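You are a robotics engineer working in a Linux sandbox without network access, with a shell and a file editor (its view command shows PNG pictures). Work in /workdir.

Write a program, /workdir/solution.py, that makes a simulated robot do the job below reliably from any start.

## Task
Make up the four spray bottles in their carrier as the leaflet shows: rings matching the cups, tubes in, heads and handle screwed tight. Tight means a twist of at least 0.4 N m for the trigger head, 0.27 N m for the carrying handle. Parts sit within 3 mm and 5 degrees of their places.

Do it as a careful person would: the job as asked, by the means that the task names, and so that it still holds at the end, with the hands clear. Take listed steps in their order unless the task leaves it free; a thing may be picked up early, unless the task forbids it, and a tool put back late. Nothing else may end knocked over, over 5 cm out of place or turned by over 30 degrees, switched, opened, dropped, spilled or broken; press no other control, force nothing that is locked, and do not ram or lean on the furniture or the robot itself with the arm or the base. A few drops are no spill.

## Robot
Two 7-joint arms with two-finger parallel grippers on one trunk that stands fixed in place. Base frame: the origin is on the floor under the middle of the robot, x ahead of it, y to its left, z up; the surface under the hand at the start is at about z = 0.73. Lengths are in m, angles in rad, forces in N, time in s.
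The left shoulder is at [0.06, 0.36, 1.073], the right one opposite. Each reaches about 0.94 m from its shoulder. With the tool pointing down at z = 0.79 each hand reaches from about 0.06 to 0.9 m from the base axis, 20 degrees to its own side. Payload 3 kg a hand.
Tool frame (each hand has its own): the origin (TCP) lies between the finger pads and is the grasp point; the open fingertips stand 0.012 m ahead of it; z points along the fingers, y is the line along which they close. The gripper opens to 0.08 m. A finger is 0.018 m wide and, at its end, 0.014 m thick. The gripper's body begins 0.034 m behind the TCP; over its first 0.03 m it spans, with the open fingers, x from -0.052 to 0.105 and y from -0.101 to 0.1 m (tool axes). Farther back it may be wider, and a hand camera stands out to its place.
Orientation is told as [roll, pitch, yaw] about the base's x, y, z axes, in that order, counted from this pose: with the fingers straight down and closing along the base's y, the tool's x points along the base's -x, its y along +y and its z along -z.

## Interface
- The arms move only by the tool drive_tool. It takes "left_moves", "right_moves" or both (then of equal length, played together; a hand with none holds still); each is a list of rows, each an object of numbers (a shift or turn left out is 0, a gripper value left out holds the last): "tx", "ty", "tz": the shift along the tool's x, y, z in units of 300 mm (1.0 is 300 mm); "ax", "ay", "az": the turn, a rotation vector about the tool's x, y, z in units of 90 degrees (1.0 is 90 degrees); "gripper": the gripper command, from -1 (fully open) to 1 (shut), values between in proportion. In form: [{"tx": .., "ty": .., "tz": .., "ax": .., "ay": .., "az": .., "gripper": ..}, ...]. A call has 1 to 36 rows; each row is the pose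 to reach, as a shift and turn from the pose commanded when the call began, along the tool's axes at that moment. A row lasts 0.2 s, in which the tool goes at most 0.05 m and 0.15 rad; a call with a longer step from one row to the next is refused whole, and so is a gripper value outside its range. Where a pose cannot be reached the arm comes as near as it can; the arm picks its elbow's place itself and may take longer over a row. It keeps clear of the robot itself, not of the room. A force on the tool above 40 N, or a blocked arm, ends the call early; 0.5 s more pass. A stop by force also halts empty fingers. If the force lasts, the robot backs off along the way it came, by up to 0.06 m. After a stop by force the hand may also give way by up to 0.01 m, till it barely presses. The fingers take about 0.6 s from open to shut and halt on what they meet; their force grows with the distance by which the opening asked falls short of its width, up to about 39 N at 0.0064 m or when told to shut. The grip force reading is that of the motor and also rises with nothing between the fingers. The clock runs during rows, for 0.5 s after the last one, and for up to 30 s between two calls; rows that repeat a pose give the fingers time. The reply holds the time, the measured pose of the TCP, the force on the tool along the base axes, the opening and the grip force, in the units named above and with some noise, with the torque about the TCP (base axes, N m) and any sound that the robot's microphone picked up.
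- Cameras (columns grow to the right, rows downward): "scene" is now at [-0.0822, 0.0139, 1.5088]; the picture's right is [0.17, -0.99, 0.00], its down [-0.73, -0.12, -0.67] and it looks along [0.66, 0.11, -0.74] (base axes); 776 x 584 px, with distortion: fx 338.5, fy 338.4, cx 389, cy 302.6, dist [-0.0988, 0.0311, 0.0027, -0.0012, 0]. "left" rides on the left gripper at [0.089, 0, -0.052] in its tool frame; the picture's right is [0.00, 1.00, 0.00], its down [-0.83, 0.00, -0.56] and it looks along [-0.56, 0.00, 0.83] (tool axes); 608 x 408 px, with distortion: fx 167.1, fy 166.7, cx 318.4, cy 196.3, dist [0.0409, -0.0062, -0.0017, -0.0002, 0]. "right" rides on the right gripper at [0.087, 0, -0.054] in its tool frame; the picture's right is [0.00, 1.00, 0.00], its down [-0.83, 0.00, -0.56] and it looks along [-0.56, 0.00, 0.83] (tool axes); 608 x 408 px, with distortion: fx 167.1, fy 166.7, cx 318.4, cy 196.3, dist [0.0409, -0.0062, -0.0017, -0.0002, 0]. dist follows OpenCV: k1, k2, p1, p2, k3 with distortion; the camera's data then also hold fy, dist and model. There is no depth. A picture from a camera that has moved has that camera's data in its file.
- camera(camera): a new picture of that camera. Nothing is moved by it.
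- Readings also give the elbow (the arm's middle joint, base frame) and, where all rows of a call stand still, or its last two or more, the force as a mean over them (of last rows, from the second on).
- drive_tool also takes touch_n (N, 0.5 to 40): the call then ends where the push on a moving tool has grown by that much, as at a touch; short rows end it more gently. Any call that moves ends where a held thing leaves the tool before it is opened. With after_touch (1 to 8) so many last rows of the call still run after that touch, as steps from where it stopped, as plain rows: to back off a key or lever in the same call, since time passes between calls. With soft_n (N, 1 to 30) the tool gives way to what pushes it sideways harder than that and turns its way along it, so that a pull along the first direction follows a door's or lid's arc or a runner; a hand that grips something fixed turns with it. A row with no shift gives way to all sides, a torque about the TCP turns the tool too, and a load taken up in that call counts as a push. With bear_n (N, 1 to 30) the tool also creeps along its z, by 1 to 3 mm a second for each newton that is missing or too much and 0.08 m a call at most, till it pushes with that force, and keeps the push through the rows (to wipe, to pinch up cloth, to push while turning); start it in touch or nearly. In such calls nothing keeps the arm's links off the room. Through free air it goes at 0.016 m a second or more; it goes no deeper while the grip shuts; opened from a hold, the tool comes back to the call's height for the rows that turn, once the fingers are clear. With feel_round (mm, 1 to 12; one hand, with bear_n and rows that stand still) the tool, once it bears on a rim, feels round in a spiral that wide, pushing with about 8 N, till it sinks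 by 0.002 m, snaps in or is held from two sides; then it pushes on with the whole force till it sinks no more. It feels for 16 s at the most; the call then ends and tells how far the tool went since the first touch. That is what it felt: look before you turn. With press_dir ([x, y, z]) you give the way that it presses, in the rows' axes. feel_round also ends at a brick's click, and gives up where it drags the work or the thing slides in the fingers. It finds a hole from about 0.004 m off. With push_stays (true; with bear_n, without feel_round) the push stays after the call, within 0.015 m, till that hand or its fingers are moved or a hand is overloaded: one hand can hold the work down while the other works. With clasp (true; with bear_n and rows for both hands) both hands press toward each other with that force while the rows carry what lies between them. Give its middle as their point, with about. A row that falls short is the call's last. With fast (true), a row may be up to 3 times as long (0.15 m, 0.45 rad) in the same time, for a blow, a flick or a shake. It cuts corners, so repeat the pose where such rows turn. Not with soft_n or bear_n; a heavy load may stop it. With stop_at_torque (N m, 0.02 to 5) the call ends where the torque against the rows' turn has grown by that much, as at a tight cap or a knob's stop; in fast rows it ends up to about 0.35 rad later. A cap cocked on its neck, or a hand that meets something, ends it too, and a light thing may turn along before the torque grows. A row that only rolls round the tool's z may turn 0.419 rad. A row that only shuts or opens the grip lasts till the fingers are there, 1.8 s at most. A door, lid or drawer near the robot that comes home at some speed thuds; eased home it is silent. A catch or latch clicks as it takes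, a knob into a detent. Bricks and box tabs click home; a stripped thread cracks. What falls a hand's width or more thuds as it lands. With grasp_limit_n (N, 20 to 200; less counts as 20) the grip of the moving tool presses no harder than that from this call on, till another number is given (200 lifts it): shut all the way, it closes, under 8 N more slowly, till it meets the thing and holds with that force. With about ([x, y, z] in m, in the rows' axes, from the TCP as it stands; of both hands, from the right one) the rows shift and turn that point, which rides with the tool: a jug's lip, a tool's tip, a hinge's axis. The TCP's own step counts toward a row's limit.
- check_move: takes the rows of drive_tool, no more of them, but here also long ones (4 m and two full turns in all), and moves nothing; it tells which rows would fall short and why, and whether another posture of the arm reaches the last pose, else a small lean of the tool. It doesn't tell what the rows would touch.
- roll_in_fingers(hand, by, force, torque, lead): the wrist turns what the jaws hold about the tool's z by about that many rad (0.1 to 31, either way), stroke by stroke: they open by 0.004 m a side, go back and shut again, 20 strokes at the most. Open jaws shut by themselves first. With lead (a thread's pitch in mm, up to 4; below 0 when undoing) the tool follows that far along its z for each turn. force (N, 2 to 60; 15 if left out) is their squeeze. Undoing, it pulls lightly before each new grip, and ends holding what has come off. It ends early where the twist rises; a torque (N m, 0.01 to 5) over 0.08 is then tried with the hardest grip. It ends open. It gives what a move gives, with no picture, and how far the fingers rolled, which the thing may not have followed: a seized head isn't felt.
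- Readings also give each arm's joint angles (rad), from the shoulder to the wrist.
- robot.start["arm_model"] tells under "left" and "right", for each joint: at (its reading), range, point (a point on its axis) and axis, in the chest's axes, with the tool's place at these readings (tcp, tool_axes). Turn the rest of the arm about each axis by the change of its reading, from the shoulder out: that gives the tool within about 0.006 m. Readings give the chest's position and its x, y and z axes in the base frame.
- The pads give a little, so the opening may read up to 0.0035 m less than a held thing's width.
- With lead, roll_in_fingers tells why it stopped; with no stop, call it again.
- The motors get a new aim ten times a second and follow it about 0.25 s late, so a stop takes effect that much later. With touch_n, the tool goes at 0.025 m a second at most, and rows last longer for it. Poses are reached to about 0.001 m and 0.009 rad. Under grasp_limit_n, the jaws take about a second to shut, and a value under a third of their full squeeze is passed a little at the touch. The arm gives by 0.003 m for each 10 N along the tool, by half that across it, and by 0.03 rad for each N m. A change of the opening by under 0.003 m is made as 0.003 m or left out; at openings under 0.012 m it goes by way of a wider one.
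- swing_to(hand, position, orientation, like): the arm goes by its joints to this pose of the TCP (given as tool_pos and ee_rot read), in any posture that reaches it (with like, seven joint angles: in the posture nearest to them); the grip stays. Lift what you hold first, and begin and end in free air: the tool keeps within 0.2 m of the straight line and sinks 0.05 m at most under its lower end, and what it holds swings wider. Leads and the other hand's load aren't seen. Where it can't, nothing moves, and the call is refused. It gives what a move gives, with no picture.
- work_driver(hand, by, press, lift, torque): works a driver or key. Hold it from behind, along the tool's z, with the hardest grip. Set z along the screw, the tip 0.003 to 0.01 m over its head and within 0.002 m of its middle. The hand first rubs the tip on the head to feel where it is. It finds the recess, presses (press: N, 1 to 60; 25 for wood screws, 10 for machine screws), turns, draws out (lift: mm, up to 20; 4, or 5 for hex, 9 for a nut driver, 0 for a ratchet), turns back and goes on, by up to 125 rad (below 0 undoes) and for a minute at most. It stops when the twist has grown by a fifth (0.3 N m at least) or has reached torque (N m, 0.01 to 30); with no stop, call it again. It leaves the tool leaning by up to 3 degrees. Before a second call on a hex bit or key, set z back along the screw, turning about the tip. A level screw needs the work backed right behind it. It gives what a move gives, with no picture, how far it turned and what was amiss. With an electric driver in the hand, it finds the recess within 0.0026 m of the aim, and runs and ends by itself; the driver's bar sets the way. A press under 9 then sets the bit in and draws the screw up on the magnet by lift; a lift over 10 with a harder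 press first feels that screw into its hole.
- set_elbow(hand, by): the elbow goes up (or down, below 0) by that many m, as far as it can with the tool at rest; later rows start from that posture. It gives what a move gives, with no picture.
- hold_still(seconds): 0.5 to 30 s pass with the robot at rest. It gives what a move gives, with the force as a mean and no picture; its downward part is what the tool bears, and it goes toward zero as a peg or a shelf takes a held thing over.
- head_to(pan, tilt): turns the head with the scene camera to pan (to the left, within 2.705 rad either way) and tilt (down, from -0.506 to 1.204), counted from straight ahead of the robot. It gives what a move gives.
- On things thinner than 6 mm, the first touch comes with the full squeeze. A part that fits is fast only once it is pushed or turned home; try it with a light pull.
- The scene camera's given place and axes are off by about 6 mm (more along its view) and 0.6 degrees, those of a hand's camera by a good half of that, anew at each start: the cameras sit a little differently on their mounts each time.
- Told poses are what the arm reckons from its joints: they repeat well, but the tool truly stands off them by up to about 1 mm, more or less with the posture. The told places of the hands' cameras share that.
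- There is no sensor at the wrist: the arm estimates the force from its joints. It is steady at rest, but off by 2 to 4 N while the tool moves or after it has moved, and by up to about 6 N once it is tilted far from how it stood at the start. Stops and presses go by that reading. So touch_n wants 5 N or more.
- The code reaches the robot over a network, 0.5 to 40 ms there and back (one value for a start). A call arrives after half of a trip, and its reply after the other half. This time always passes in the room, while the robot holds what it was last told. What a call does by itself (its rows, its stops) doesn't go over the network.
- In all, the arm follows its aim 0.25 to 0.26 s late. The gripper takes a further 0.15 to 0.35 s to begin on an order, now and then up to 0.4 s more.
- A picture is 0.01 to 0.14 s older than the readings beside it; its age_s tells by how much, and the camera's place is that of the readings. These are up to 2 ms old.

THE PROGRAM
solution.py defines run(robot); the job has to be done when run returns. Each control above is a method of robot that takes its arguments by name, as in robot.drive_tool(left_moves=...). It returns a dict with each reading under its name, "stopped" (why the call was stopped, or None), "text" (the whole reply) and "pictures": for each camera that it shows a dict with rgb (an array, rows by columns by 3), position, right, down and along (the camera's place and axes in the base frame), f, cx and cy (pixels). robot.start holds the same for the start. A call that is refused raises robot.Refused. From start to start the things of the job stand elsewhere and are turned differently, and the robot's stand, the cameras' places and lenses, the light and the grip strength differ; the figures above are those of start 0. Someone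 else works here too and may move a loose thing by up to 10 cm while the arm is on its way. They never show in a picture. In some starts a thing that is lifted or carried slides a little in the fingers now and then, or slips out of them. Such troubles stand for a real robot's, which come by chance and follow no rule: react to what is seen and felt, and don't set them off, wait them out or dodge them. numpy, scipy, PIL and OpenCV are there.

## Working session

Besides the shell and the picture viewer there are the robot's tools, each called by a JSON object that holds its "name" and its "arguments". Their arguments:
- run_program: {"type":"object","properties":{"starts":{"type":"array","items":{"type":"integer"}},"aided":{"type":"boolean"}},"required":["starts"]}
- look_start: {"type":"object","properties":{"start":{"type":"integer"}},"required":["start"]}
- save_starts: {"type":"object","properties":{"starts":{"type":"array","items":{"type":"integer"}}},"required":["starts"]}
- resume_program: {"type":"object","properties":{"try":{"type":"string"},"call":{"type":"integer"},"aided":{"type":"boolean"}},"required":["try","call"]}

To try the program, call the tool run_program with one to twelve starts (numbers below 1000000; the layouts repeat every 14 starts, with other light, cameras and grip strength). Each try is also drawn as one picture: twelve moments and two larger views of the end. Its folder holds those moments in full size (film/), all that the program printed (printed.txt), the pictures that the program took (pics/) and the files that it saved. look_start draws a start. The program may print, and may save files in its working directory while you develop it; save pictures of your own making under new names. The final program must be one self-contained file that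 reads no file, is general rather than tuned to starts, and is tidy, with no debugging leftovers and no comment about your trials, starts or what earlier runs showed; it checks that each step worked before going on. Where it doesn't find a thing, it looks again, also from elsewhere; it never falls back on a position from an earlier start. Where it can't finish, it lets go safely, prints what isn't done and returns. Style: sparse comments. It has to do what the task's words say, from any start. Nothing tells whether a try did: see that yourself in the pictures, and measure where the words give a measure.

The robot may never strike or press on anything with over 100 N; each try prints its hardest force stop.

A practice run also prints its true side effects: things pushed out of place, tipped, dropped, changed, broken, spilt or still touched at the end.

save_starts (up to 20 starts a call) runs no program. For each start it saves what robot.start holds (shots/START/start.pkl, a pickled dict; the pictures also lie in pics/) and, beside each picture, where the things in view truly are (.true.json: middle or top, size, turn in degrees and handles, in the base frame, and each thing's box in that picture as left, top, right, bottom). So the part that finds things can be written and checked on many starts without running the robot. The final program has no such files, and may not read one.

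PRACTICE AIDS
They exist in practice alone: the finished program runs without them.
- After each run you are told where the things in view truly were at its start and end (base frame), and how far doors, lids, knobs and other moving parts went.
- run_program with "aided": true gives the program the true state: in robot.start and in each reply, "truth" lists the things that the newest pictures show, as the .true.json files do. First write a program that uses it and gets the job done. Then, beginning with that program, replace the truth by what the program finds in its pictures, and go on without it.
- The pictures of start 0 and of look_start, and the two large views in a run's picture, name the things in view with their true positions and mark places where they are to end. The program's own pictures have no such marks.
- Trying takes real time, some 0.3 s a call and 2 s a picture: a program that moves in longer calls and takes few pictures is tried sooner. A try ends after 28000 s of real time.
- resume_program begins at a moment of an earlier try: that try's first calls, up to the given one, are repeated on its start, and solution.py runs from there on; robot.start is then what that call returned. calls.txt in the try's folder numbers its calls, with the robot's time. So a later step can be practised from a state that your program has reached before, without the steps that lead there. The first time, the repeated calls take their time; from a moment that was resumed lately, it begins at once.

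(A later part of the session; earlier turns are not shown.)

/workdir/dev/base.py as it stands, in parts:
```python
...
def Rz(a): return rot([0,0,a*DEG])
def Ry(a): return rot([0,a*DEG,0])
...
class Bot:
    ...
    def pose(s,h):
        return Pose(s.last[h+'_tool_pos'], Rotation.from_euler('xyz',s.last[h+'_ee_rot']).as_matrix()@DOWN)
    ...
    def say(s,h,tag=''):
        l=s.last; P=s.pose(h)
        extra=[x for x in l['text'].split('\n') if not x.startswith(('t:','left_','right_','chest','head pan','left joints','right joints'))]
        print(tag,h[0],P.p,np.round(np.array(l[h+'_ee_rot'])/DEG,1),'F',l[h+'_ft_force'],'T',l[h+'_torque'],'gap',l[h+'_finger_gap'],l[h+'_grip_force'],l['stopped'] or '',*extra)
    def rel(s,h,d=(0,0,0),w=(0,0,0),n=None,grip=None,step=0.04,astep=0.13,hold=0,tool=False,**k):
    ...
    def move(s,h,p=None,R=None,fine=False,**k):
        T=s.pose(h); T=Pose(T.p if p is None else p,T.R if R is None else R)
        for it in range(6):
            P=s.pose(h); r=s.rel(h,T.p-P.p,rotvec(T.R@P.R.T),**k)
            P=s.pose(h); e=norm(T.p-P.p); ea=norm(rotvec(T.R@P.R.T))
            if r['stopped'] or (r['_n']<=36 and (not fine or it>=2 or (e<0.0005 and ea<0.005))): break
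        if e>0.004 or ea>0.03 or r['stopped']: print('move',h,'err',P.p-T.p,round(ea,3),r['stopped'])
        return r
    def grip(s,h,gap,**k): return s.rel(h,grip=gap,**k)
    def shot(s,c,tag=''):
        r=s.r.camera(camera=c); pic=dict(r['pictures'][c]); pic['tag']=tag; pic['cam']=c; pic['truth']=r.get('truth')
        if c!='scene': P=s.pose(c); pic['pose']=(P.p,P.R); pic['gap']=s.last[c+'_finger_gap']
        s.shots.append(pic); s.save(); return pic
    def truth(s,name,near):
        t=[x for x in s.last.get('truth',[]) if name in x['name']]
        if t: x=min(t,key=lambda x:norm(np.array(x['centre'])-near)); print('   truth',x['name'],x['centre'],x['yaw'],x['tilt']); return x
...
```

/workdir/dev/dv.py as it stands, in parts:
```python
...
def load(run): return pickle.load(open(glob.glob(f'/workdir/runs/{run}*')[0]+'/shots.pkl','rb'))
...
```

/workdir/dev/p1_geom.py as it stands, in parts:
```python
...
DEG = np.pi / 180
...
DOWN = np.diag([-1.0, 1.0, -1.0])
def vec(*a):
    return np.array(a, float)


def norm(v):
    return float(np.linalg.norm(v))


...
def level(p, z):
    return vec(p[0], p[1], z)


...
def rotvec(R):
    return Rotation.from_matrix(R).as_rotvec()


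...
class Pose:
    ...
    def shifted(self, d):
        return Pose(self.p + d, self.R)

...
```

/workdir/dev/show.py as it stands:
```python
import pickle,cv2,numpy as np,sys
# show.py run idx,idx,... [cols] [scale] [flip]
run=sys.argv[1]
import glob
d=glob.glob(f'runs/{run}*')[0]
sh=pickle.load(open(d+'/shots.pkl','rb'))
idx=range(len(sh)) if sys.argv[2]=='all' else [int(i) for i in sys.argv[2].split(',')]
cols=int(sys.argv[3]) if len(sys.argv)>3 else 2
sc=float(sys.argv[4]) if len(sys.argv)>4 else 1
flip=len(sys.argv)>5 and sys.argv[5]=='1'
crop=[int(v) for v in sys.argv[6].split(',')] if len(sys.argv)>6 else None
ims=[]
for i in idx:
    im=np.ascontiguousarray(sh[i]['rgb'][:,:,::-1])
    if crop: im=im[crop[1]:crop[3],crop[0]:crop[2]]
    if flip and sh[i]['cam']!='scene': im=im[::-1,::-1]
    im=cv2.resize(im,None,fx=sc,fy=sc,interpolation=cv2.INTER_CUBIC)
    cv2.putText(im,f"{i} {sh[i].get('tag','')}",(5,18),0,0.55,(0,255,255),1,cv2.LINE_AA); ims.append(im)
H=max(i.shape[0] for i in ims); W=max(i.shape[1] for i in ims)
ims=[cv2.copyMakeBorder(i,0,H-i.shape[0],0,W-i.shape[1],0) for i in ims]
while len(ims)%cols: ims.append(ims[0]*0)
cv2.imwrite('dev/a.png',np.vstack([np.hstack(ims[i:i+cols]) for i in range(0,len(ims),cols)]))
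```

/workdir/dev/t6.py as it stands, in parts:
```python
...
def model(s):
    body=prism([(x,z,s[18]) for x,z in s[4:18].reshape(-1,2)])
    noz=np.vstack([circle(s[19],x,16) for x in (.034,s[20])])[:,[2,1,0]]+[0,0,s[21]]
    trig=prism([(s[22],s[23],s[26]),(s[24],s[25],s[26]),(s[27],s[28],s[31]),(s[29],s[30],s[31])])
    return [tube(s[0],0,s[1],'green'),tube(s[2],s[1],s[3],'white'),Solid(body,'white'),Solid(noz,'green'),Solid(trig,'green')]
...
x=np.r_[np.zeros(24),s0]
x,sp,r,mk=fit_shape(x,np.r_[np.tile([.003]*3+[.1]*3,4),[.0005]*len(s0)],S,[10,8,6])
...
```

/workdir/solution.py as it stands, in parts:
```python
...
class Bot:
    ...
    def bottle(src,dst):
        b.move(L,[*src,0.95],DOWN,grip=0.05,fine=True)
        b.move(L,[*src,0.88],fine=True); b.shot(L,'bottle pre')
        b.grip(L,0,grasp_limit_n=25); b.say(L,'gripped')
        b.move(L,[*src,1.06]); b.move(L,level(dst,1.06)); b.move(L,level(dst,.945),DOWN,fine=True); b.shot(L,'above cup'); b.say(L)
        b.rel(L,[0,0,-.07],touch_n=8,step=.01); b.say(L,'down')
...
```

```bash
cd /workdir; sed -i "s/l\['stopped'\] or '',\*extra/*[e[:150] for e in extra]/" dev/base.py; cat > dev/e1.py <<'E'
def run(robot):
    b=Bot(robot); L,R='left','right'
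    yel=vec(.5865,.003,0)
    H=Pose(*pickle.load(open('/workdir/dev/heads1.pkl','rb'))[0]).shifted([0.0005,-0.001,-0.001])
    g=Pose([0,0,.011],np.c_[Z,X,Y]); print(np.linalg.det(g.R))
    T=H*g
    b.move(L,[.45,.3,1.1])
    b.move(R,T.p-T.z*.2,T.R,grip=.042); b.move(R,T.p-T.z*.05,T.R,fine=True); b.shot(R,'pre'); b.move(R,T.p,T.R,fine=True); b.shot(R,'at')
    b.grip(R,0,grasp_limit_n=200); b.say(R,'gripped'); b.shot(R,'gripped'); b.move(R,T.p+[0,0,.2]); b.shot(R,'lifted'); b.truth('head',T.p+[0,0,.2])
    H2=Pose(level(yel,.925),Rz(-30)); T2=H2*g
    row=dict(zip(('tx','ty','tz','ax','ay','az'),[float(v) for v in np.r_[b.pose(R).R.T@(T2.p+[0,0,.05]-b.pose(R).p)/.3,rotvec(b.pose(R).R.T@T2.R)/(np.pi/2)]]))
    print(robot.check_move(right_moves=[row]))
    b.move(R,T2.p+[0,0,.08],T2.R); b.move(R,T2.p,T2.R,fine=True); b.say(R,'above'); print(b.last['right_joint angles']); b.shot(R,'above'); b.truth('head',T2.p)
    b.rel(R,[0,0,-.045],touch_n=6,step=.01); b.say(R,'down'); b.shot(R,'down'); b.truth('head',T2.p)
    b.move(L,[.5,.17,.99],Rz(-55)@Ry(-15)@DOWN); b.shot(L,'other')
    b.move(L,[.45,.12,.95],Rz(-45)@Ry(-35)@DOWN); b.shot(L,'other')
    b.grip(R,.042); b.shot(L,'released'); b.truth('head',T2.p)
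    b.rel(R,-T2.z*.06); b.shot(L,'released'); b.truth('head',T2.p)
    b.move(L,[.45,.3,1.1],DOWN)
    b.rel(R,[0,0,.12]); b.move(R,level(yel,1.05),DOWN); b.shot(R,'top');b.truth('head',T2.p)
E
cat dev/base.py dev/e1.py > solution.py
```

```text
(no output)
```

{"name": "resume_program", "arguments": {"try": "007_start1", "call": 60, "aided": true}}

```text
start 1: the program ran to its end; ended at 108 s after 32 calls; force stops 1, the hardest at 40 N; side effects: none; picture: runs/008_start1/film.png
truly, at the start (base frame, m): clear bottle middle [0.44, 0.414, 0.816], turned 85.0 degrees; red neck ring middle [0.425, 0.107, 0.747], turned -72.0 degrees; dip tube middle [0.731, -0.143, 0.818], turned -90.0 degrees; clear bottle middle [0.562, 0.35, 0.816], turned -83.0 degrees; blue neck ring middle [0.486, 0.301, 0.747], turned 41.0 degrees; dip tube middle [0.73, -0.197, 0.818], turned -90.0 degrees; clear bottle middle [0.723, 0.197, 0.816], turned 59.0 degrees; yellow neck ring middle [0.547, 0.458, 0.747], turned 74.0 degrees; dip tube middle [0.729, -0.251, 0.818], turned -90.0 degrees; clear bottle middle [0.739, 0.379, 0.816], turned -169.0 degrees; green neck ring middle [0.598, 0.233, 0.747], turned 32.0 degrees; dip tube middle [0.73, -0.307, 0.818], turned -90.0 degrees; trigger head middle [0.501, -0.055, 0.754], turned -7.0 degrees; trigger head middle [0.612, -0.097, 0.754], turned -79.0 degrees; trigger head middle [0.498, -0.379, 0.75], turned 72.0 degrees; trigger head middle [0.513, -0.122, 0.754], turned -7.0 degrees
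truly, at the end (base frame, m): clear bottle middle [0.44, 0.414, 0.816], turned 85.0 degrees; red neck ring middle [0.587, 0.003, 0.874], turned -69.0 degrees; dip tube middle [0.588, 0.002, 0.836], turned -66.0 degrees; clear bottle middle [0.587, 0.002, 0.822], turned -92.0 degrees; blue neck ring middle [0.486, 0.301, 0.747], turned 41.0 degrees; dip tube middle [0.73, -0.197, 0.818], turned -90.0 degrees; clear bottle middle [0.723, 0.197, 0.816], turned 59.0 degrees; yellow neck ring middle [0.547, 0.458, 0.747], turned 74.0 degrees; dip tube middle [0.729, -0.251, 0.818], turned -90.0 degrees; clear bottle middle [0.739, 0.379, 0.816], turned -169.0 degrees; green neck ring middle [0.598, 0.233, 0.747], turned 32.0 degrees; dip tube middle [0.73, -0.307, 0.818], turned -90.0 degrees; trigger head middle [0.501, -0.055, 0.754], turned -7.0 degrees; trigger head middle [0.601, -0.006, 0.921], turned 149.0 degrees; trigger head middle [0.498, -0.379, 0.75], turned 72.0 degrees; trigger head middle [0.513, -0.122, 0.754], turned -7.0 degrees
'blue neck ring', 'centre': [0.486, 0.301, 0.747], 'size': [0.042, 0.042, 0.013], 'yaw': 41.0, 'tilt': 0, 'foot_top_z': [0.741, 0.754]}, {'name': 'dip tube', 'centre': [0.73, -0.197, 0.818], 'size': [0.023, 0.023, 0.154], 'yaw': -90.0, 'tilt': 0, 'foot_top_z': [0.741, 0.895]}, {'name': 'clear bottle', 'centre': [0.723, 0.197, 0.816], 'size': [0.054, 0.054, 0.15], 'yaw': 59.0, 'tilt': 0, 'foot_top_z': [0.741, 0.891]}, {'name': 'yellow neck ring', 'centre': [0.547, 0.458, 0.747], 'size': [0.042, 0.042, 0.013], 'yaw': 74.0, 'tilt': 0, 'foot_top_z': [0.741, 0.754]}, {'name': 'dip tube', 'centre': [0.729, -0.251, 0.818], 'size': [0.023, 0.023, 0.154], 'yaw': -90.0, 'tilt': 1, 'foot_top_z': [0.741, 0.895]}, {'name': 'clear bottle', 'centre':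 [0.739, 0.379, 0.816], 'size': [0.054, 0.054, 0.15], 'yaw': -169.0, 'tilt': 0, 'foot_top_z': [0.741, 0.891]}, {'name': 'green neck ring', 'centre': [0.598, 0.233, 0.747], 'size': [0.042, 0.042, 0.013], 'yaw': 32.0, 'tilt': 0, 'foot_top_z': [0.741, 0.754]}, {'name': 'dip tube', 'centre': [0.73, -0.307, 0.818], 'size': [0.023, 0.023, 0.154], 'yaw': -90.0, 'tilt': 0, 'foot_top_z': [0.741, 0.895]}, {'name': 'trigger head', 'centre': [0.501, -0.055, 0.754], 'size': [0.079, 0.032, 0.06], 'yaw': -7.0, 'tilt': 99, 'foot_top_z': [0.734, 0.775]}, {'name': 'trigger head', 'centre': [0.609, -0.088, 0.952], 'size': [0.079, 0.032, 0.06], 'yaw': -79.0, 'tilt': 99, 'foot_top_z': [0.931, 0.973]}, {'name': 'trigger head', 'centre': [0.498, -0.379, 0.75], 'size': [0.079, 0.032, 0.06], 'yaw': 72.0, 'tilt': 97, 'foot_top_z': [0.719, 0.781]}, {'name': 'trigger head', 'centre': [0.513, -0.122, 0.754], 'size': [0.079, 0.032, 0.06], 'yaw': -7.0, 'tilt': 99, 'foot_top_z': [0.734, 0.775]}], 'pictures': {}}
above r [0.5871 0.0022 0.9365] [ -33.5   89.8 -153.3] F [0.2, 1.9, 4.7] T [-0.77, 0.19, 0.02] gap 0.0306 32.6 stops so far: 1, the hardest at 40 N
[0.037, 0.457, 0.414, 2.244, 2.419, 1.087, 0.168]
   truth trigger head [0.601, -0.005, 0.956] 151.0 1
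down r [0.587  0.0023 0.9014] [ -23.8   89.7 -143.6] F [-0.7, 1.3, 6.8] T [-0.9, 0.14, 0.14] gap 0.0306 32.7 stops so far: 1, the hardest at 40 N stopped in row 5 (right hand): the force on the tool changed by as much as was asked; the commanded pose now lies on the row's line, as far along as t
   truth trigger head [0.601, -0.005, 0.921] 151.0 1
   truth trigger head [0.605, -0.007, 0.921] 149.0 2
   truth trigger head [0.601, -0.006, 0.921] 149.0 0
   truth trigger head [0.601, -0.006, 0.921] 149.0 0
```

```bash
cd /workdir; cut -c1-420 runs/008_start1/printed.txt | head -8; grep -o "'text': .*'truth'" runs/008_start1/printed.txt | cut -c1-900;  python3 dev/show.py 008 all 4 1.1 0 110,40,530,340
```

```text
1.0
move right err [-0.0026 -0.0011  0.0323] 0.01 stopped in row 4 (right hand): the force on the tool passed its limit at 40 N (the readings are from after the stop); the commanded pose is now the measured one
gripped r [ 0.6344 -0.1104  0.7575] [ 0.7 -8.8 10.9] F [3.4, -10.3, 6.0] T [0.94, 0.43, 0.24] gap 0.0306 32.7 stops so far: 1, the hardest at 40 N
move right err [-0.0033  0.0096 -0.0015] 0.028 None
   truth trigger head [0.609, -0.088, 0.952] -79.0 99
{'stopped': None, 'text': 'every row is in reach', 'every row is in reach': '', 'truth': [{'name': 'clear bottle', 'centre': [0.44, 0.414, 0.816], 'size': [0.054, 0.054, 0.15], 'yaw': 85.0, 'tilt': 0, 'foot_top_z': [0.741, 0.891]}, {'name': 'red neck ring', 'centre': [0.587, 0.0, 0.874], 'size': [0.042, 0.042, 0.013], 'yaw': -68.0, 'tilt': 0, 'foot_top_z': [0.868, 0.881]}, {'name': 'dip tube', 'centre': [0.587, 0.001
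above r [0.5871 0.0022 0.9365] [ -33.5   89.8 -153.3] F [0.2, 1.9, 4.7] T [-0.77, 0.19, 0.02] gap 0.0306 32.6 stops so far: 1, the hardest at 40 N
[0.037, 0.457, 0.414, 2.244, 2.419, 1.087, 0.168]
'text': 'every row is in reach', 'every row is in reach': '', 'truth'
```

View /workdir/dev/a.png

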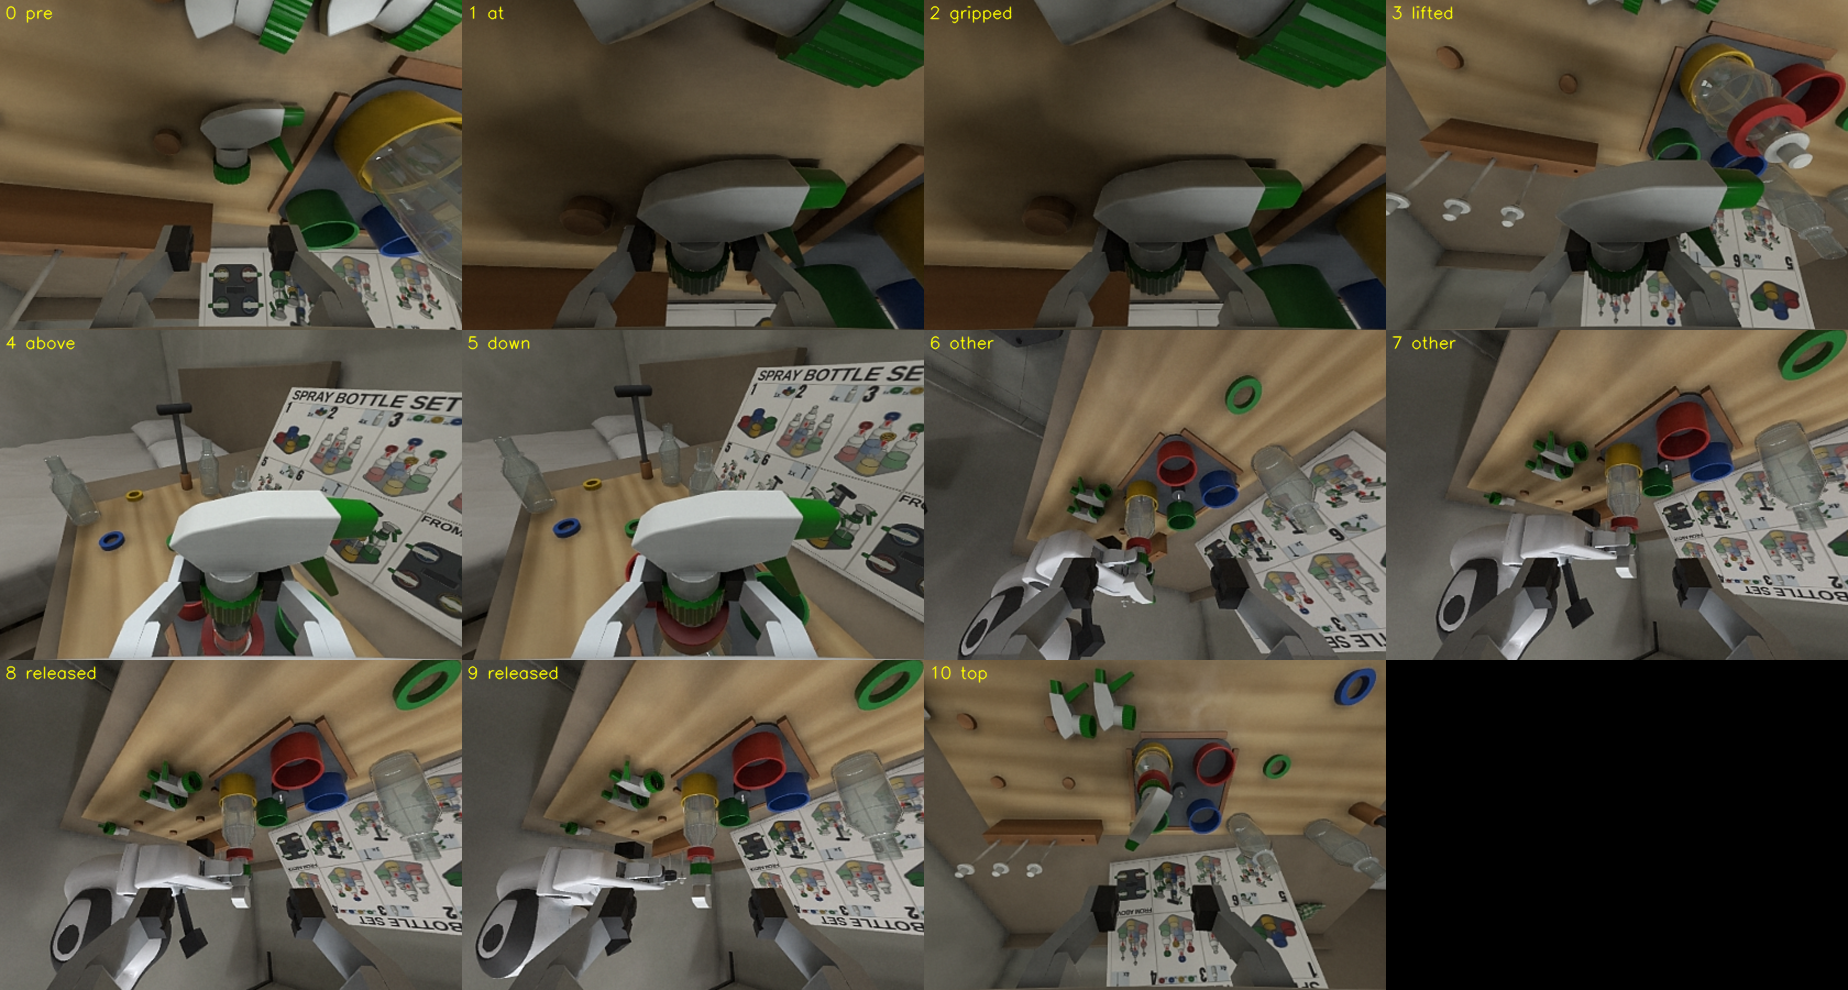

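```bash
cd /workdir
cat > dev/e1.py <<'E'
def run(robot):
    b=Bot(robot); L,R='left','right'
    yel=vec(.587,.002,0)
    def tr():
        t=b.last['truth']
        print('     ',[(x['name'][:7],x['centre'],x['yaw'],x['tilt']) for x in t if norm(np.array(x['centre'][:2])-yel[:2])<.04 and 'ring' not in x['name']])
    b.move(R,None,Rz(75)@DOWN,grip=.04); b.move(R,level(yel,.98),Rz(149)@DOWN,fine=True); b.move(R,level(yel,.939),fine=True)
    b.grip(R,0); b.say(R,'grip'); tr()
    for bear in (4,4,10,10):
        b.rel(R,w=[0,0,60*DEG],tool=True,bear_n=bear,astep=.2); b.say(R,f'bear {bear}'); tr()
    b.grip(R,.04); tr(); b.rel(R,[0,0,.04]); b.rel(R,w=[0,0,-np.pi],tool=True,astep=.4); b.move(R,level(yel,b.pose(R).p[2]-.04),fine=True); b.grip(R,0); b.say(R,'grip'); tr()
    for bear in (20,20,30):
        b.rel(R,w=[0,0,60*DEG],tool=True,bear_n=bear,astep=.2); b.say(R,f'bear {bear}'); tr()
E
cat dev/base.py dev/e1.py > solution.py; tail -2 runs/008_start1/calls.txt
```

```text
91 108.2 s drive_tool
92 108.3 s camera
```

{"name": "resume_program", "arguments": {"try": "008_start1", "call": 91, "aided": true}}

```text
start 1: the program ran to its end; ended at 136 s after 19 calls; force stops 1, the hardest at 40 N; side effects: set head is still touched; picture: runs/009_start1/film.png
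truly, at the start (base frame, m): clear bottle middle [0.44, 0.414, 0.816], turned 85.0 degrees; red neck ring middle [0.425, 0.107, 0.747], turned -72.0 degrees; dip tube middle [0.731, -0.143, 0.818], turned -90.0 degrees; clear bottle middle [0.562, 0.35, 0.816], turned -83.0 degrees; blue neck ring middle [0.486, 0.301, 0.747], turned 41.0 degrees; dip tube middle [0.73, -0.197, 0.818], turned -90.0 degrees; clear bottle middle [0.723, 0.197, 0.816], turned 59.0 degrees; yellow neck ring middle [0.547, 0.458, 0.747], turned 74.0 degrees; dip tube middle [0.729, -0.251, 0.818], turned -90.0 degrees; clear bottle middle [0.739, 0.379, 0.816], turned -169.0 degrees; green neck ring middle [0.598, 0.233, 0.747], turned 32.0 degrees; dip tube middle [0.73, -0.307, 0.818], turned -90.0 degrees; trigger head middle [0.501, -0.055, 0.754], turned -7.0 degrees; trigger head middle [0.612, -0.097, 0.754], turned -79.0 degrees; trigger head middle [0.498, -0.379, 0.75], turned 72.0 degrees; trigger head middle [0.513, -0.122, 0.754], turned -7.0 degrees
truly, at the end (base frame, m): clear bottle middle [0.44, 0.414, 0.816], turned 85.0 degrees; red neck ring middle [0.589, 0.003, 0.874], turned 173.0 degrees; dip tube middle [0.589, 0.003, 0.836], turned 175.0 degrees; clear bottle middle [0.589, 0.003, 0.822], turned 150.0 degrees; blue neck ring middle [0.486, 0.301, 0.747], turned 41.0 degrees; dip tube middle [0.73, -0.197, 0.818], turned -90.0 degrees; clear bottle middle [0.723, 0.197, 0.816], turned 59.0 degrees; yellow neck ring middle [0.547, 0.458, 0.747], turned 74.0 degrees; dip tube middle [0.729, -0.251, 0.818], turned -90.0 degrees; clear bottle middle [0.739, 0.379, 0.816], turned -169.0 degrees; green neck ring middle [0.598, 0.233, 0.747], turned 32.0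 degrees; dip tube middle [0.73, -0.307, 0.818], turned -90.0 degrees; trigger head middle [0.501, -0.055, 0.754], turned -7.0 degrees; trigger head middle [0.589, -0.013, 0.918], turned 90.0 degrees; trigger head middle [0.498, -0.379, 0.75], turned 72.0 degrees; trigger head middle [0.513, -0.122, 0.754], turned -7.0 degrees
gger', [0.6, -0.005, 0.921], 149.0, 0)]
bear 4 r [0.5876 0.0024 0.9389] [ 0.3  0.2 89.3] F [1.6, -0.4, 3.6] T [-0.06, 0.12, 0.02] gap 0.0177 33.1 stops so far: 1, the hardest at 40 N
      [('dip tub', [0.588, 0.003, 0.836], -126.0, 0), ('clear b', [0.588, 0.003, 0.822], -150.0, 0), ('trigger', [0.588, -0.012, 0.921], 90.0, 0)]
bear 4 r [0.5864 0.0021 0.939 ] [ 0.   0.3 29.1] F [2.3, -0.8, 5.0] T [-0.1, 0.05, 0.07] gap 0.0177 32.3 stops so far: 1, the hardest at 40 N
      [('dip tub', [0.588, 0.002, 0.836], -177.0, 0), ('clear b', [0.587, 0.002, 0.822], 158.0, 0), ('trigger', [0.574, -0.005, 0.921], 29.0, 0)]
bear 10 r [0.5872 0.003  0.9382] [  0.    0.1 -30.9] F [0.1, 0.6, 11.1] T [0.24, 0.0, 0.03] gap 0.0177 33.2 stops so far: 1, the hardest at 40 N
      [('dip tub', [0.588, 0.002, 0.836], 180.0, 0), ('clear b', [0.588, 0.002, 0.822], 155.0, 0), ('trigger', [0.575, 0.01, 0.92], -31.0, 0)]
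bear 10 r [0.588  0.0026 0.9379] [  0.1   0.1 -90.8] F [-0.4, 0.1, 11.5] T [0.1, -0.12, 0.0] gap 0.0177 33.2 stops so far: 1, the hardest at 40 N
      [('dip tub', [0.588, 0.002, 0.836], 179.0, 0), ('clear b', [0.588, 0.002, 0.822], 154.0, 0), ('trigger', [0.588, 0.017, 0.92], -91.0, 0)]
      [('dip tub', [0.588, 0.002, 0.836], 179.0, 0), ('clear b', [0.588, 0.002, 0.822], 154.0, 0), ('trigger', [0.588, 0.017, 0.92], -91.0, 0)]
grip r [0.5872 0.0022 0.9334] [ 0.1  0.4 89.7] F [1.7, -0.9, 0.7] T [0.06, 0.1, 0.02] gap 0.0175 33.1 stops so far: 1, the hardest at 40 N
      [('dip tub', [0.588, 0.002, 0.836], 179.0, 0), ('clear b', [0.588, 0.002, 0.822], 154.0, 0), ('trigger', [0.587, 0.017, 0.92], -91.0, 0)]
bear 20 r [0.5878 0.0024 0.9324] [-0.2  0.1 29.9] F [1.0, -1.7, 18.4] T [-0.02, 0.26, 0.11] gap 0.0175 32.7 stops so far: 1, the hardest at 40 N
      [('dip tub', [0.588, 0.002, 0.836], 176.0, 0), ('clear b', [0.588, 0.002, 0.822], 151.0, 0), ('trigger', [0.601, 0.01, 0.919], -150.0, 0)]
bear 20 r [0.5887 0.003  0.9319] [ -0.2  -0.1 -30.2] F [0.9, -1.8, 21.6] T [-0.3, 0.41, 0.13] gap 0.0175 33.1 stops so far: 1, the hardest at 40 N
      [('dip tub', [0.589, 0.003, 0.836], 175.0, 0), ('clear b', [0.588, 0.003, 0.822], 151.0, 0), ('trigger', [0.602, -0.005, 0.919], 150.0, 0)]
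bear 30 r [0.5889 0.0027 0.9314] [  0.3   0.  -90. ] F [-0.4, -3.1, 28.9] T [-0.2, 0.34, -0.07] gap 0.0175 33.0 stops so far: 1, the hardest at 40 N
      [('dip tub', [0.589, 0.003, 0.836], 175.0, 0), ('clear b', [0.589, 0.003, 0.822], 150.0, 0), ('trigger', [0.589, -0.013, 0.918], 90.0, 0)]
```

```bash
cd /workdir; sed -i "s/'left joints','right joints'))/'left joints','right joints','stops so'))/" dev/base.py; cat > dev/e1.py <<'E'
def run(robot):
    b=Bot(robot); L,R='left','right'
    yel=vec(.588,.0025,0)
    def tr():
        t=b.last['truth']
        print('     ',[(x['name'][:7],x['centre'][2],x['yaw']) for x in t if norm(np.array(x['centre'][:2])-yel[:2])<.04 and x['name'][0] in 'ct'])
    for k in range(3):
        b.grip(R,.04); b.rel(R,[0,0,.04]); b.rel(R,w=[0,0,-np.pi],tool=True,astep=.4); b.move(R,level(yel,.934),fine=True); b.grip(R,0); b.say(R,'grip'); tr()
        for i in range(4):
            b.rel(R,w=[0,0,45*DEG],tool=True,bear_n=30,astep=.15,push_stays=True); b.say(R,''); tr()
E
cat dev/base.py dev/e1.py > solution.py; tail -1 runs/009_start1/calls.txt
```

```text
110 136.5 s drive_tool
```

{"name": "resume_program", "arguments": {"try": "009_start1", "call": 110, "aided": true}}

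```text
start 1: the program ran to its end; ended at 181 s after 33 calls; force stops 0; side effects: set head is still touched; picture: runs/010_start1/film.png
truly, at the start (base frame, m): clear bottle middle [0.44, 0.414, 0.816], turned 85.0 degrees; red neck ring middle [0.425, 0.107, 0.747], turned -72.0 degrees; dip tube middle [0.731, -0.143, 0.818], turned -90.0 degrees; clear bottle middle [0.562, 0.35, 0.816], turned -83.0 degrees; blue neck ring middle [0.486, 0.301, 0.747], turned 41.0 degrees; dip tube middle [0.73, -0.197, 0.818], turned -90.0 degrees; clear bottle middle [0.723, 0.197, 0.816], turned 59.0 degrees; yellow neck ring middle [0.547, 0.458, 0.747], turned 74.0 degrees; dip tube middle [0.729, -0.251, 0.818], turned -90.0 degrees; clear bottle middle [0.739, 0.379, 0.816], turned -169.0 degrees; green neck ring middle [0.598, 0.233, 0.747], turned 32.0 degrees; dip tube middle [0.73, -0.307, 0.818], turned -90.0 degrees; trigger head middle [0.501, -0.055, 0.754], turned -7.0 degrees; trigger head middle [0.612, -0.097, 0.754], turned -79.0 degrees; trigger head middle [0.498, -0.379, 0.75], turned 72.0 degrees; trigger head middle [0.513, -0.122, 0.754], turned -7.0 degrees
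truly, at the end (base frame, m): clear bottle middle [0.44, 0.414, 0.816], turned 85.0 degrees; red neck ring middle [0.595, -0.007, 0.876], turned -173.0 degrees; dip tube middle [0.592, -0.004, 0.838], turned 172.0 degrees; clear bottle middle [0.591, -0.004, 0.824], turned 157.0 degrees; blue neck ring middle [0.486, 0.301, 0.747], turned 41.0 degrees; dip tube middle [0.73, -0.197, 0.818], turned -90.0 degrees; clear bottle middle [0.723, 0.197, 0.816], turned 59.0 degrees; yellow neck ring middle [0.547, 0.458, 0.747], turned 74.0 degrees; dip tube middle [0.729, -0.251, 0.818], turned -90.0 degrees; clear bottle middle [0.739, 0.379, 0.816], turned -169.0 degrees; green neck ring middle [0.598, 0.233, 0.747], turned 32.0 degrees; dip tube middle [0.73, -0.307, 0.818], turned -90.0 degrees; trigger head middle [0.501, -0.055, 0.754], turned -7.0 degrees; trigger head middle [0.583, -0.011, 0.92], turned -5.0 degrees; trigger head middle [0.498, -0.379, 0.75], turned 71.0 degrees; trigger head middle [0.513, -0.122, 0.754], turned -7.0 degrees
grip r [0.5879 0.0029 0.9342] [-0.1  0.3 90.4] F [1.7, -0.5, 2.4] T [0.02, 0.0, 0.0] gap 0.0 25.9
      [('clear b', 0.824, 162.0), ('trigger', 0.92, 174.0)]
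 r [0.5907 0.0051 0.9333] [-0.2 -0.8 45.2] F [-1.4, -3.1, 29.8] T [0.26, -0.05, -0.04] gap 0.0 26.0
      [('clear b', 0.824, 158.0), ('trigger', 0.919, 130.0)]
 r [0.5893 0.0062 0.9328] [ 0.1 -0.8  0.5] F [-3.2, 0.5, 29.6] T [-0.11, -0.09, 0.07] gap 0.0 25.9
      [('clear b', 0.824, 157.0), ('trigger', 0.919, 85.0)]
 r [0.5898 0.0066 0.9323] [  0.2  -0.6 -44.7] F [-2.0, 1.8, 29.9] T [-0.18, -0.08, -0.17] gap 0.0 26.1
      [('clear b', 0.824, 156.0), ('trigger', 0.919, 40.0)]
 r [0.5904 0.0067 0.9318] [  0.4  -0.1 -89.8] F [-0.2, 4.3, 30.1] T [-0.23, 0.19, -0.07] gap 0.0 25.4
      [('clear b', 0.823, 153.0), ('trigger', 0.919, -5.0)]
grip r [0.5882 0.0024 0.9336] [ 0.1  0.3 90.9] F [2.1, -0.8, 1.8] T [-0.14, -0.05, 0.16] gap 0.0 25.7
      [('clear b', 0.825, 153.0), ('trigger', 0.921, 166.0)]
 r [0.5901 0.0028 0.9192] [-0.1 -0.7 45.6] F [-2.5, -3.4, 27.0] T [0.07, 0.01, 0.06] gap 0.0 26.1
      [('clear b', 0.824, 154.0), ('trigger', 0.919, 154.0)]
 r [0.5875 0.0054 0.9188] [ 0.3 -0.6  0.9] F [-8.2, -3.1, 29.2] T [0.31, -0.1, -0.06] gap 0.0 25.4
      [('clear b', 0.824, 157.0), ('trigger', 0.919, 111.0)]
 r [0.5885 0.007  0.9184] [  0.5  -0.4 -44.1] F [-3.7, 3.6, 29.0] T [-0.1, 0.04, 0.08] gap 0.0 25.4
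      [('clear b', 0.824, 160.0), ('trigger', 0.919, 67.0)]
 r [0.5908 0.0069 0.9174] [  1.1   0.2 -89.2] F [0.1, 5.2, 31.1] T [-0.21, -0.17, 0.09] gap 0.0 25.9
      [('clear b', 0.824, 161.0), ('trigger', 0.919, 20.0)]
grip r [0.5888 0.0022 0.9348] [-0.1  0.4 91.4] F [2.1, -1.9, 2.7] T [-0.05, 0.0, -0.2] gap 0.0 25.9
      [('clear b', 0.825, 156.0), ('trigger', 0.922, 171.0)]
 r [0.591  0.0049 0.9336] [ 0.  -0.9 46.5] F [-0.2, -3.1, 30.7] T [0.3, 0.04, 0.19] gap 0.0 25.8
      [('clear b', 0.824, 155.0), ('trigger', 0.92, 129.0)]
 r [0.5893 0.0064 0.9326] [ 0.4 -0.8  1.4] F [-4.5, 0.0, 29.3] T [0.12, -0.03, 0.03] gap 0.0 26.1
      [('clear b', 0.824, 156.0), ('trigger', 0.92, 84.0)]
 r [0.5894 0.0066 0.9321] [  1.   -0.3 -43.4] F [-2.6, 2.1, 30.5] T [0.0, -0.12, -0.22] gap 0.0 25.9
      [('clear b', 0.824, 158.0), ('trigger', 0.92, 39.0)]
 r [0.5906 0.0068 0.9318] [  1.    0.2 -88.7] F [1.1, 1.8, 30.7] T [-0.06, -0.16, 0.02] gap 0.0 25.5
      [('clear b', 0.824, 157.0), ('trigger', 0.92, -5.0)]
```

```bash
cd /workdir; sed -n '110,120p' runs/010_start1/calls.txt; ls runs/010_start1/film; python3 -c "
import cv2; im=cv2.imread('runs/010_start1/film.png'); print(im.shape)"
```

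```text
110 136.5 s drive_tool
111 138.8 s drive_tool
112 139.6 s drive_tool
113 141.7 s drive_tool
114 142.4 s drive_tool
115 143.2 s drive_tool
116 143.9 s drive_tool
117 145.1 s drive_tool
118 146.8 s drive_tool
119 148.5 s drive_tool
120 150.3 s drive_tool
00_104s.png
01_111s.png
02_117s.png
03_124s.png
04_131s.png
05_139s.png
06_139s.png
07_147s.png
08_156s.png
09_165s.png
10_174s.png
11_181s.png
(1000, 1280, 3)
```

View /workdir/runs/010_start1/film.png

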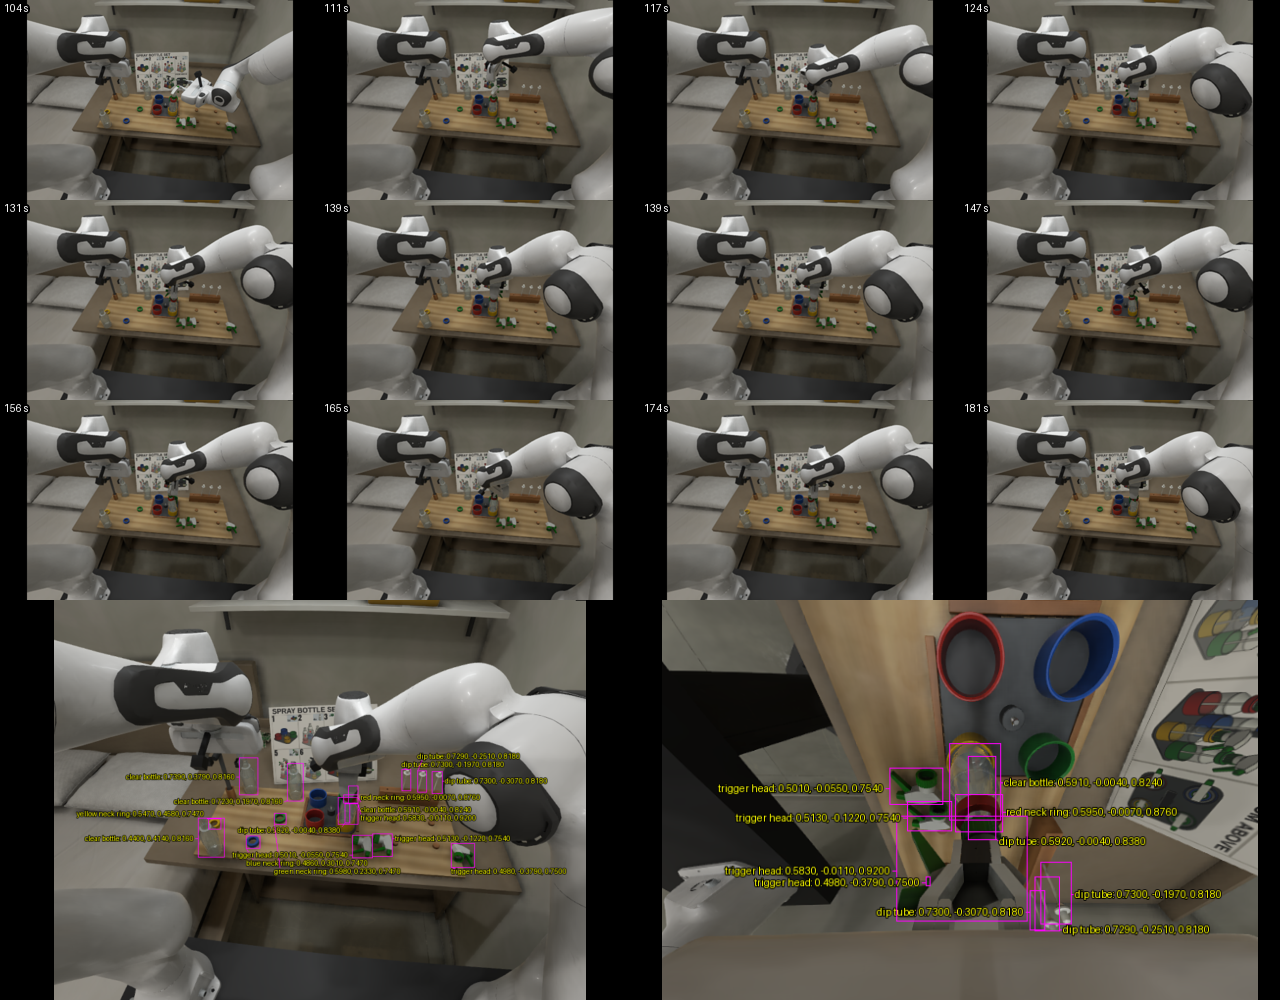

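```bash
cd /workdir; cat > dev/e1.py <<'E'
def run(robot):
    b=Bot(robot); L,R='left','right'
    yel=vec(.588,.0025,0)
    def tr():
        t=b.last['truth']
        print('     ',[(x['name'][:7],x['centre'][2],x['yaw']) for x in t if norm(np.array(x['centre'][:2])-yel[:2])<.04 and x['name'][0] in 'ct'])
    for k in range(3):
        b.rel(R,[0,0,.008]); b.say(R,'eased')
        b.grip(R,.04); b.move(R,level(yel,.98),fine=True); b.rel(R,w=[0,0,-np.pi],tool=True,astep=.4); b.move(R,level(yel,.934),fine=True); b.grip(R,0); b.say(R,'grip'); tr()
        for i in range(4):
            b.rel(R,w=[0,0,45*DEG],tool=True,bear_n=30,astep=.15); b.say(R,''); tr()
E
cat dev/base.py dev/e1.py > solution.py
```

```text
(no output)
```

{"name": "resume_program", "arguments": {"try": "009_start1", "call": 110, "aided": true}}

```text
start 1: the program ran to its end; ended at 187 s after 39 calls; force stops 0; side effects: set head is still touched; picture: runs/011_start1/film.png
truly, at the start (base frame, m): clear bottle middle [0.44, 0.414, 0.816], turned 85.0 degrees; red neck ring middle [0.425, 0.107, 0.747], turned -72.0 degrees; dip tube middle [0.731, -0.143, 0.818], turned -90.0 degrees; clear bottle middle [0.562, 0.35, 0.816], turned -83.0 degrees; blue neck ring middle [0.486, 0.301, 0.747], turned 41.0 degrees; dip tube middle [0.73, -0.197, 0.818], turned -90.0 degrees; clear bottle middle [0.723, 0.197, 0.816], turned 59.0 degrees; yellow neck ring middle [0.547, 0.458, 0.747], turned 74.0 degrees; dip tube middle [0.729, -0.251, 0.818], turned -90.0 degrees; clear bottle middle [0.739, 0.379, 0.816], turned -169.0 degrees; green neck ring middle [0.598, 0.233, 0.747], turned 32.0 degrees; dip tube middle [0.73, -0.307, 0.818], turned -90.0 degrees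; trigger head middle [0.501, -0.055, 0.754], turned -7.0 degrees; trigger head middle [0.612, -0.097, 0.754], turned -79.0 degrees; trigger head middle [0.498, -0.379, 0.75], turned 72.0 degrees; trigger head middle [0.513, -0.122, 0.754], turned -7.0 degrees
truly, at the end (base frame, m): clear bottle middle [0.44, 0.414, 0.816], turned 85.0 degrees; red neck ring middle [0.589, 0.003, 0.874], turned 61.0 degrees; dip tube middle [0.59, 0.004, 0.836], turned 63.0 degrees; clear bottle middle [0.59, 0.004, 0.822], turned 38.0 degrees; blue neck ring middle [0.486, 0.301, 0.747], turned 41.0 degrees; dip tube middle [0.73, -0.197, 0.818], turned -90.0 degrees; clear bottle middle [0.723, 0.197, 0.816], turned 59.0 degrees; yellow neck ring middle [0.547, 0.458, 0.747], turned 74.0 degrees; dip tube middle [0.729, -0.251, 0.818], turned -90.0 degrees; clear bottle middle [0.739, 0.379, 0.816], turned -169.0 degrees; green neck ring middle [0.598, 0.233, 0.747], turned 32.0 degrees; dip tube middle [0.73, -0.307, 0.818], turned -90.0 degrees; trigger head middle [0.501, -0.055, 0.754], turned -7.0 degrees; trigger head middle [0.589, 0.019, 0.915], turned -88.0 degrees; trigger head middle [0.498, -0.379, 0.75], turned 72.0 degrees; trigger head middle [0.513, -0.122, 0.754], turned -7.0 degrees
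0.0042 0.932 ] [-0.8 -0.3 44.9] F [-0.4, -2.6, 29.7] T [-0.21, 0.42, 0.06] gap 0.0177 33.2
      [('clear b', 0.822, 147.0), ('trigger', 0.918, 45.0)]
 r [0.5897 0.0041 0.9315] [-0.1 -0.9 -0.2] F [-1.0, -2.3, 28.8] T [-0.06, 0.26, 0.06] gap 0.0177 32.6
      [('clear b', 0.822, 146.0), ('trigger', 0.917, 0.0)]
 r [0.59   0.0039 0.9311] [  0.3  -1.  -45.2] F [-1.1, -3.5, 29.5] T [-0.18, 0.37, -0.03] gap 0.0177 33.2
      [('clear b', 0.822, 145.0), ('trigger', 0.917, -45.0)]
 r [0.5898 0.0035 0.9306] [  0.7  -0.5 -90. ] F [-3.0, -3.0, 30.1] T [-0.34, 0.39, -0.02] gap 0.0177 32.8
      [('clear b', 0.822, 145.0), ('trigger', 0.917, -90.0)]
eased r [0.5892 0.003  0.9307] [  0.9  -0.3 -89.9] F [0.3, -1.2, 16.4] T [0.02, 0.23, 0.0] gap 0.0177 32.7
grip r [0.5882 0.0025 0.9345] [-0.9  0.2 90.3] F [2.6, -0.6, 2.2] T [0.1, 0.21, -0.04] gap 0.0177 32.6
      [('clear b', 0.822, 145.0), ('trigger', 0.917, -90.0)]
 r [0.5895 0.0033 0.9337] [-0.5 -0.4 45.1] F [-3.9, -2.9, 29.7] T [-0.09, 0.29, -0.09] gap 0.0177 33.1
      [('clear b', 0.822, 142.0), ('trigger', 0.916, -135.0)]
 r [0.5897 0.0038 0.9328] [ 0.  -1.2  0.4] F [-2.8, -2.7, 30.3] T [-0.22, 0.07, -0.09] gap 0.0177 33.1
      [('clear b', 0.822, 142.0), ('trigger', 0.916, -180.0)]
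 r [0.59   0.0037 0.9323] [  0.7  -1.2 -44.5] F [-1.3, -2.5, 29.2] T [-0.08, 0.02, -0.18] gap 0.0177 32.9
      [('clear b', 0.822, 141.0), ('trigger', 0.915, 135.0)]
 r [0.5893 0.0035 0.932 ] [  1.1  -0.4 -89.6] F [-2.4, -0.2, 28.9] T [-0.43, 0.18, 0.07] gap 0.0177 32.7
      [('clear b', 0.822, 140.0), ('trigger', 0.915, 90.0)]
eased r [0.5888 0.003  0.9323] [  1.2  -0.2 -89.5] F [0.2, 1.1, 14.3] T [-0.17, 0.09, 0.12] gap 0.0177 32.5
grip r [0.588  0.0018 0.9338] [-0.8  0.3 91.3] F [0.6, 0.4, 2.6] T [-0.13, 0.05, -0.2] gap 0.0177 32.6
      [('clear b', 0.822, 140.0), ('trigger', 0.916, 90.0)]
 r [0.5889 0.0041 0.9326] [-1.  -0.5 46.4] F [-3.5, -3.5, 30.0] T [-0.12, 0.38, 0.0] gap 0.0177 33.2
      [('clear b', 0.822, 138.0), ('trigger', 0.915, 46.0)]
 r [0.5886 0.0049 0.9326] [-0.2 -1.4  1.8] F [-2.4, 0.3, 28.9] T [-0.16, 0.29, 0.14] gap 0.0177 32.6
      [('clear b', 0.822, 127.0), ('trigger', 0.915, 2.0)]
 r [0.5889 0.0046 0.9325] [  0.4  -1.2 -43.3] F [-3.7, -0.5, 31.4] T [-0.23, 0.07, 0.23] gap 0.0177 33.2
      [('clear b', 0.822, 83.0), ('trigger', 0.915, -43.0)]
 r [0.5895 0.0052 0.9322] [  1.2  -0.7 -88.1] F [-0.6, 0.6, 29.7] T [-0.17, 0.33, 0.17] gap 0.0177 33.1
      [('clear b', 0.822, 38.0), ('trigger', 0.915, -88.0)]
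```

```bash
cd /workdir
cat > dev/e1.py <<'E'
def run(robot):
    b=Bot(robot); L,R='left','right'
    b.move(L,[.45,.4,1.1],DOWN)
    for yaw in (0,45,90,180):
        b.move(R,[.55,-.1,1.12],Rz(yaw)@DOWN,grip=.08 if yaw<100 else 0.03,fine=True)
        for z in (1.10,1.19):
            Rl=Rz(-90)@Ry(-56)@DOWN
            b.move(L,vec(.55,.17,z)-Rl@[.087,0,-.053],Rl,grip=0.08,fine=True); p=b.shot(L,f'{yaw}'); P=b.pose(R); p['other']=(P.p,P.R); p['q']=b.last['right_joint angles']
    b.shot('scene')
E
cat dev/base.py dev/e1.py > solution.py
```

```text
(no output)
```

{"name": "run_program", "arguments": {"starts": [1]}}

```text
start 1: the program ran to its end; ended at 37 s after 43 calls; force stops 0; side effects: none; picture: runs/012_start1/film.png
truly, at the start (base frame, m): clear bottle middle [0.44, 0.414, 0.816], turned 85.0 degrees; red neck ring middle [0.425, 0.107, 0.747], turned -72.0 degrees; dip tube middle [0.731, -0.143, 0.818], turned -90.0 degrees; clear bottle middle [0.562, 0.35, 0.816], turned -83.0 degrees; blue neck ring middle [0.486, 0.301, 0.747], turned 41.0 degrees; dip tube middle [0.73, -0.197, 0.818], turned -90.0 degrees; clear bottle middle [0.723, 0.197, 0.816], turned 59.0 degrees; yellow neck ring middle [0.547, 0.458, 0.747], turned 74.0 degrees; dip tube middle [0.729, -0.251, 0.818], turned -90.0 degrees; clear bottle middle [0.739, 0.379, 0.816], turned -169.0 degrees; green neck ring middle [0.598, 0.233, 0.747], turned 32.0 degrees; dip tube middle [0.73, -0.307, 0.818], turned -90.0 degrees; trigger head middle [0.501, -0.055, 0.754], turned -7.0 degrees; trigger head middle [0.612, -0.097, 0.754], turned -79.0 degrees; trigger head middle [0.498, -0.379, 0.75], turned 72.0 degrees; trigger head middle [0.513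, -0.122, 0.754], turned -7.0 degrees
truly, at the end (base frame, m): clear bottle middle [0.44, 0.414, 0.816], turned 85.0 degrees; red neck ring middle [0.425, 0.107, 0.747], turned -72.0 degrees; dip tube middle [0.731, -0.143, 0.818], turned -90.0 degrees; clear bottle middle [0.562, 0.35, 0.816], turned -83.0 degrees; blue neck ring middle [0.486, 0.301, 0.747], turned 41.0 degrees; dip tube middle [0.73, -0.197, 0.818], turned -90.0 degrees; clear bottle middle [0.723, 0.197, 0.816], turned 59.0 degrees; yellow neck ring middle [0.547, 0.458, 0.747], turned 74.0 degrees; dip tube middle [0.729, -0.251, 0.818], turned -90.0 degrees; clear bottle middle [0.739, 0.379, 0.816], turned -169.0 degrees; green neck ring middle [0.598, 0.233, 0.747], turned 32.0 degrees; dip tube middle [0.73, -0.307, 0.818], turned -90.0 degrees; trigger head middle [0.501, -0.055, 0.754], turned -7.0 degrees; trigger head middle [0.612, -0.097, 0.754], turned -79.0 degrees; trigger head middle [0.498, -0.379, 0.75], turned 72.0 degrees; trigger head middle [0.513, -0.122, 0.754], turned -7.0 degrees
```

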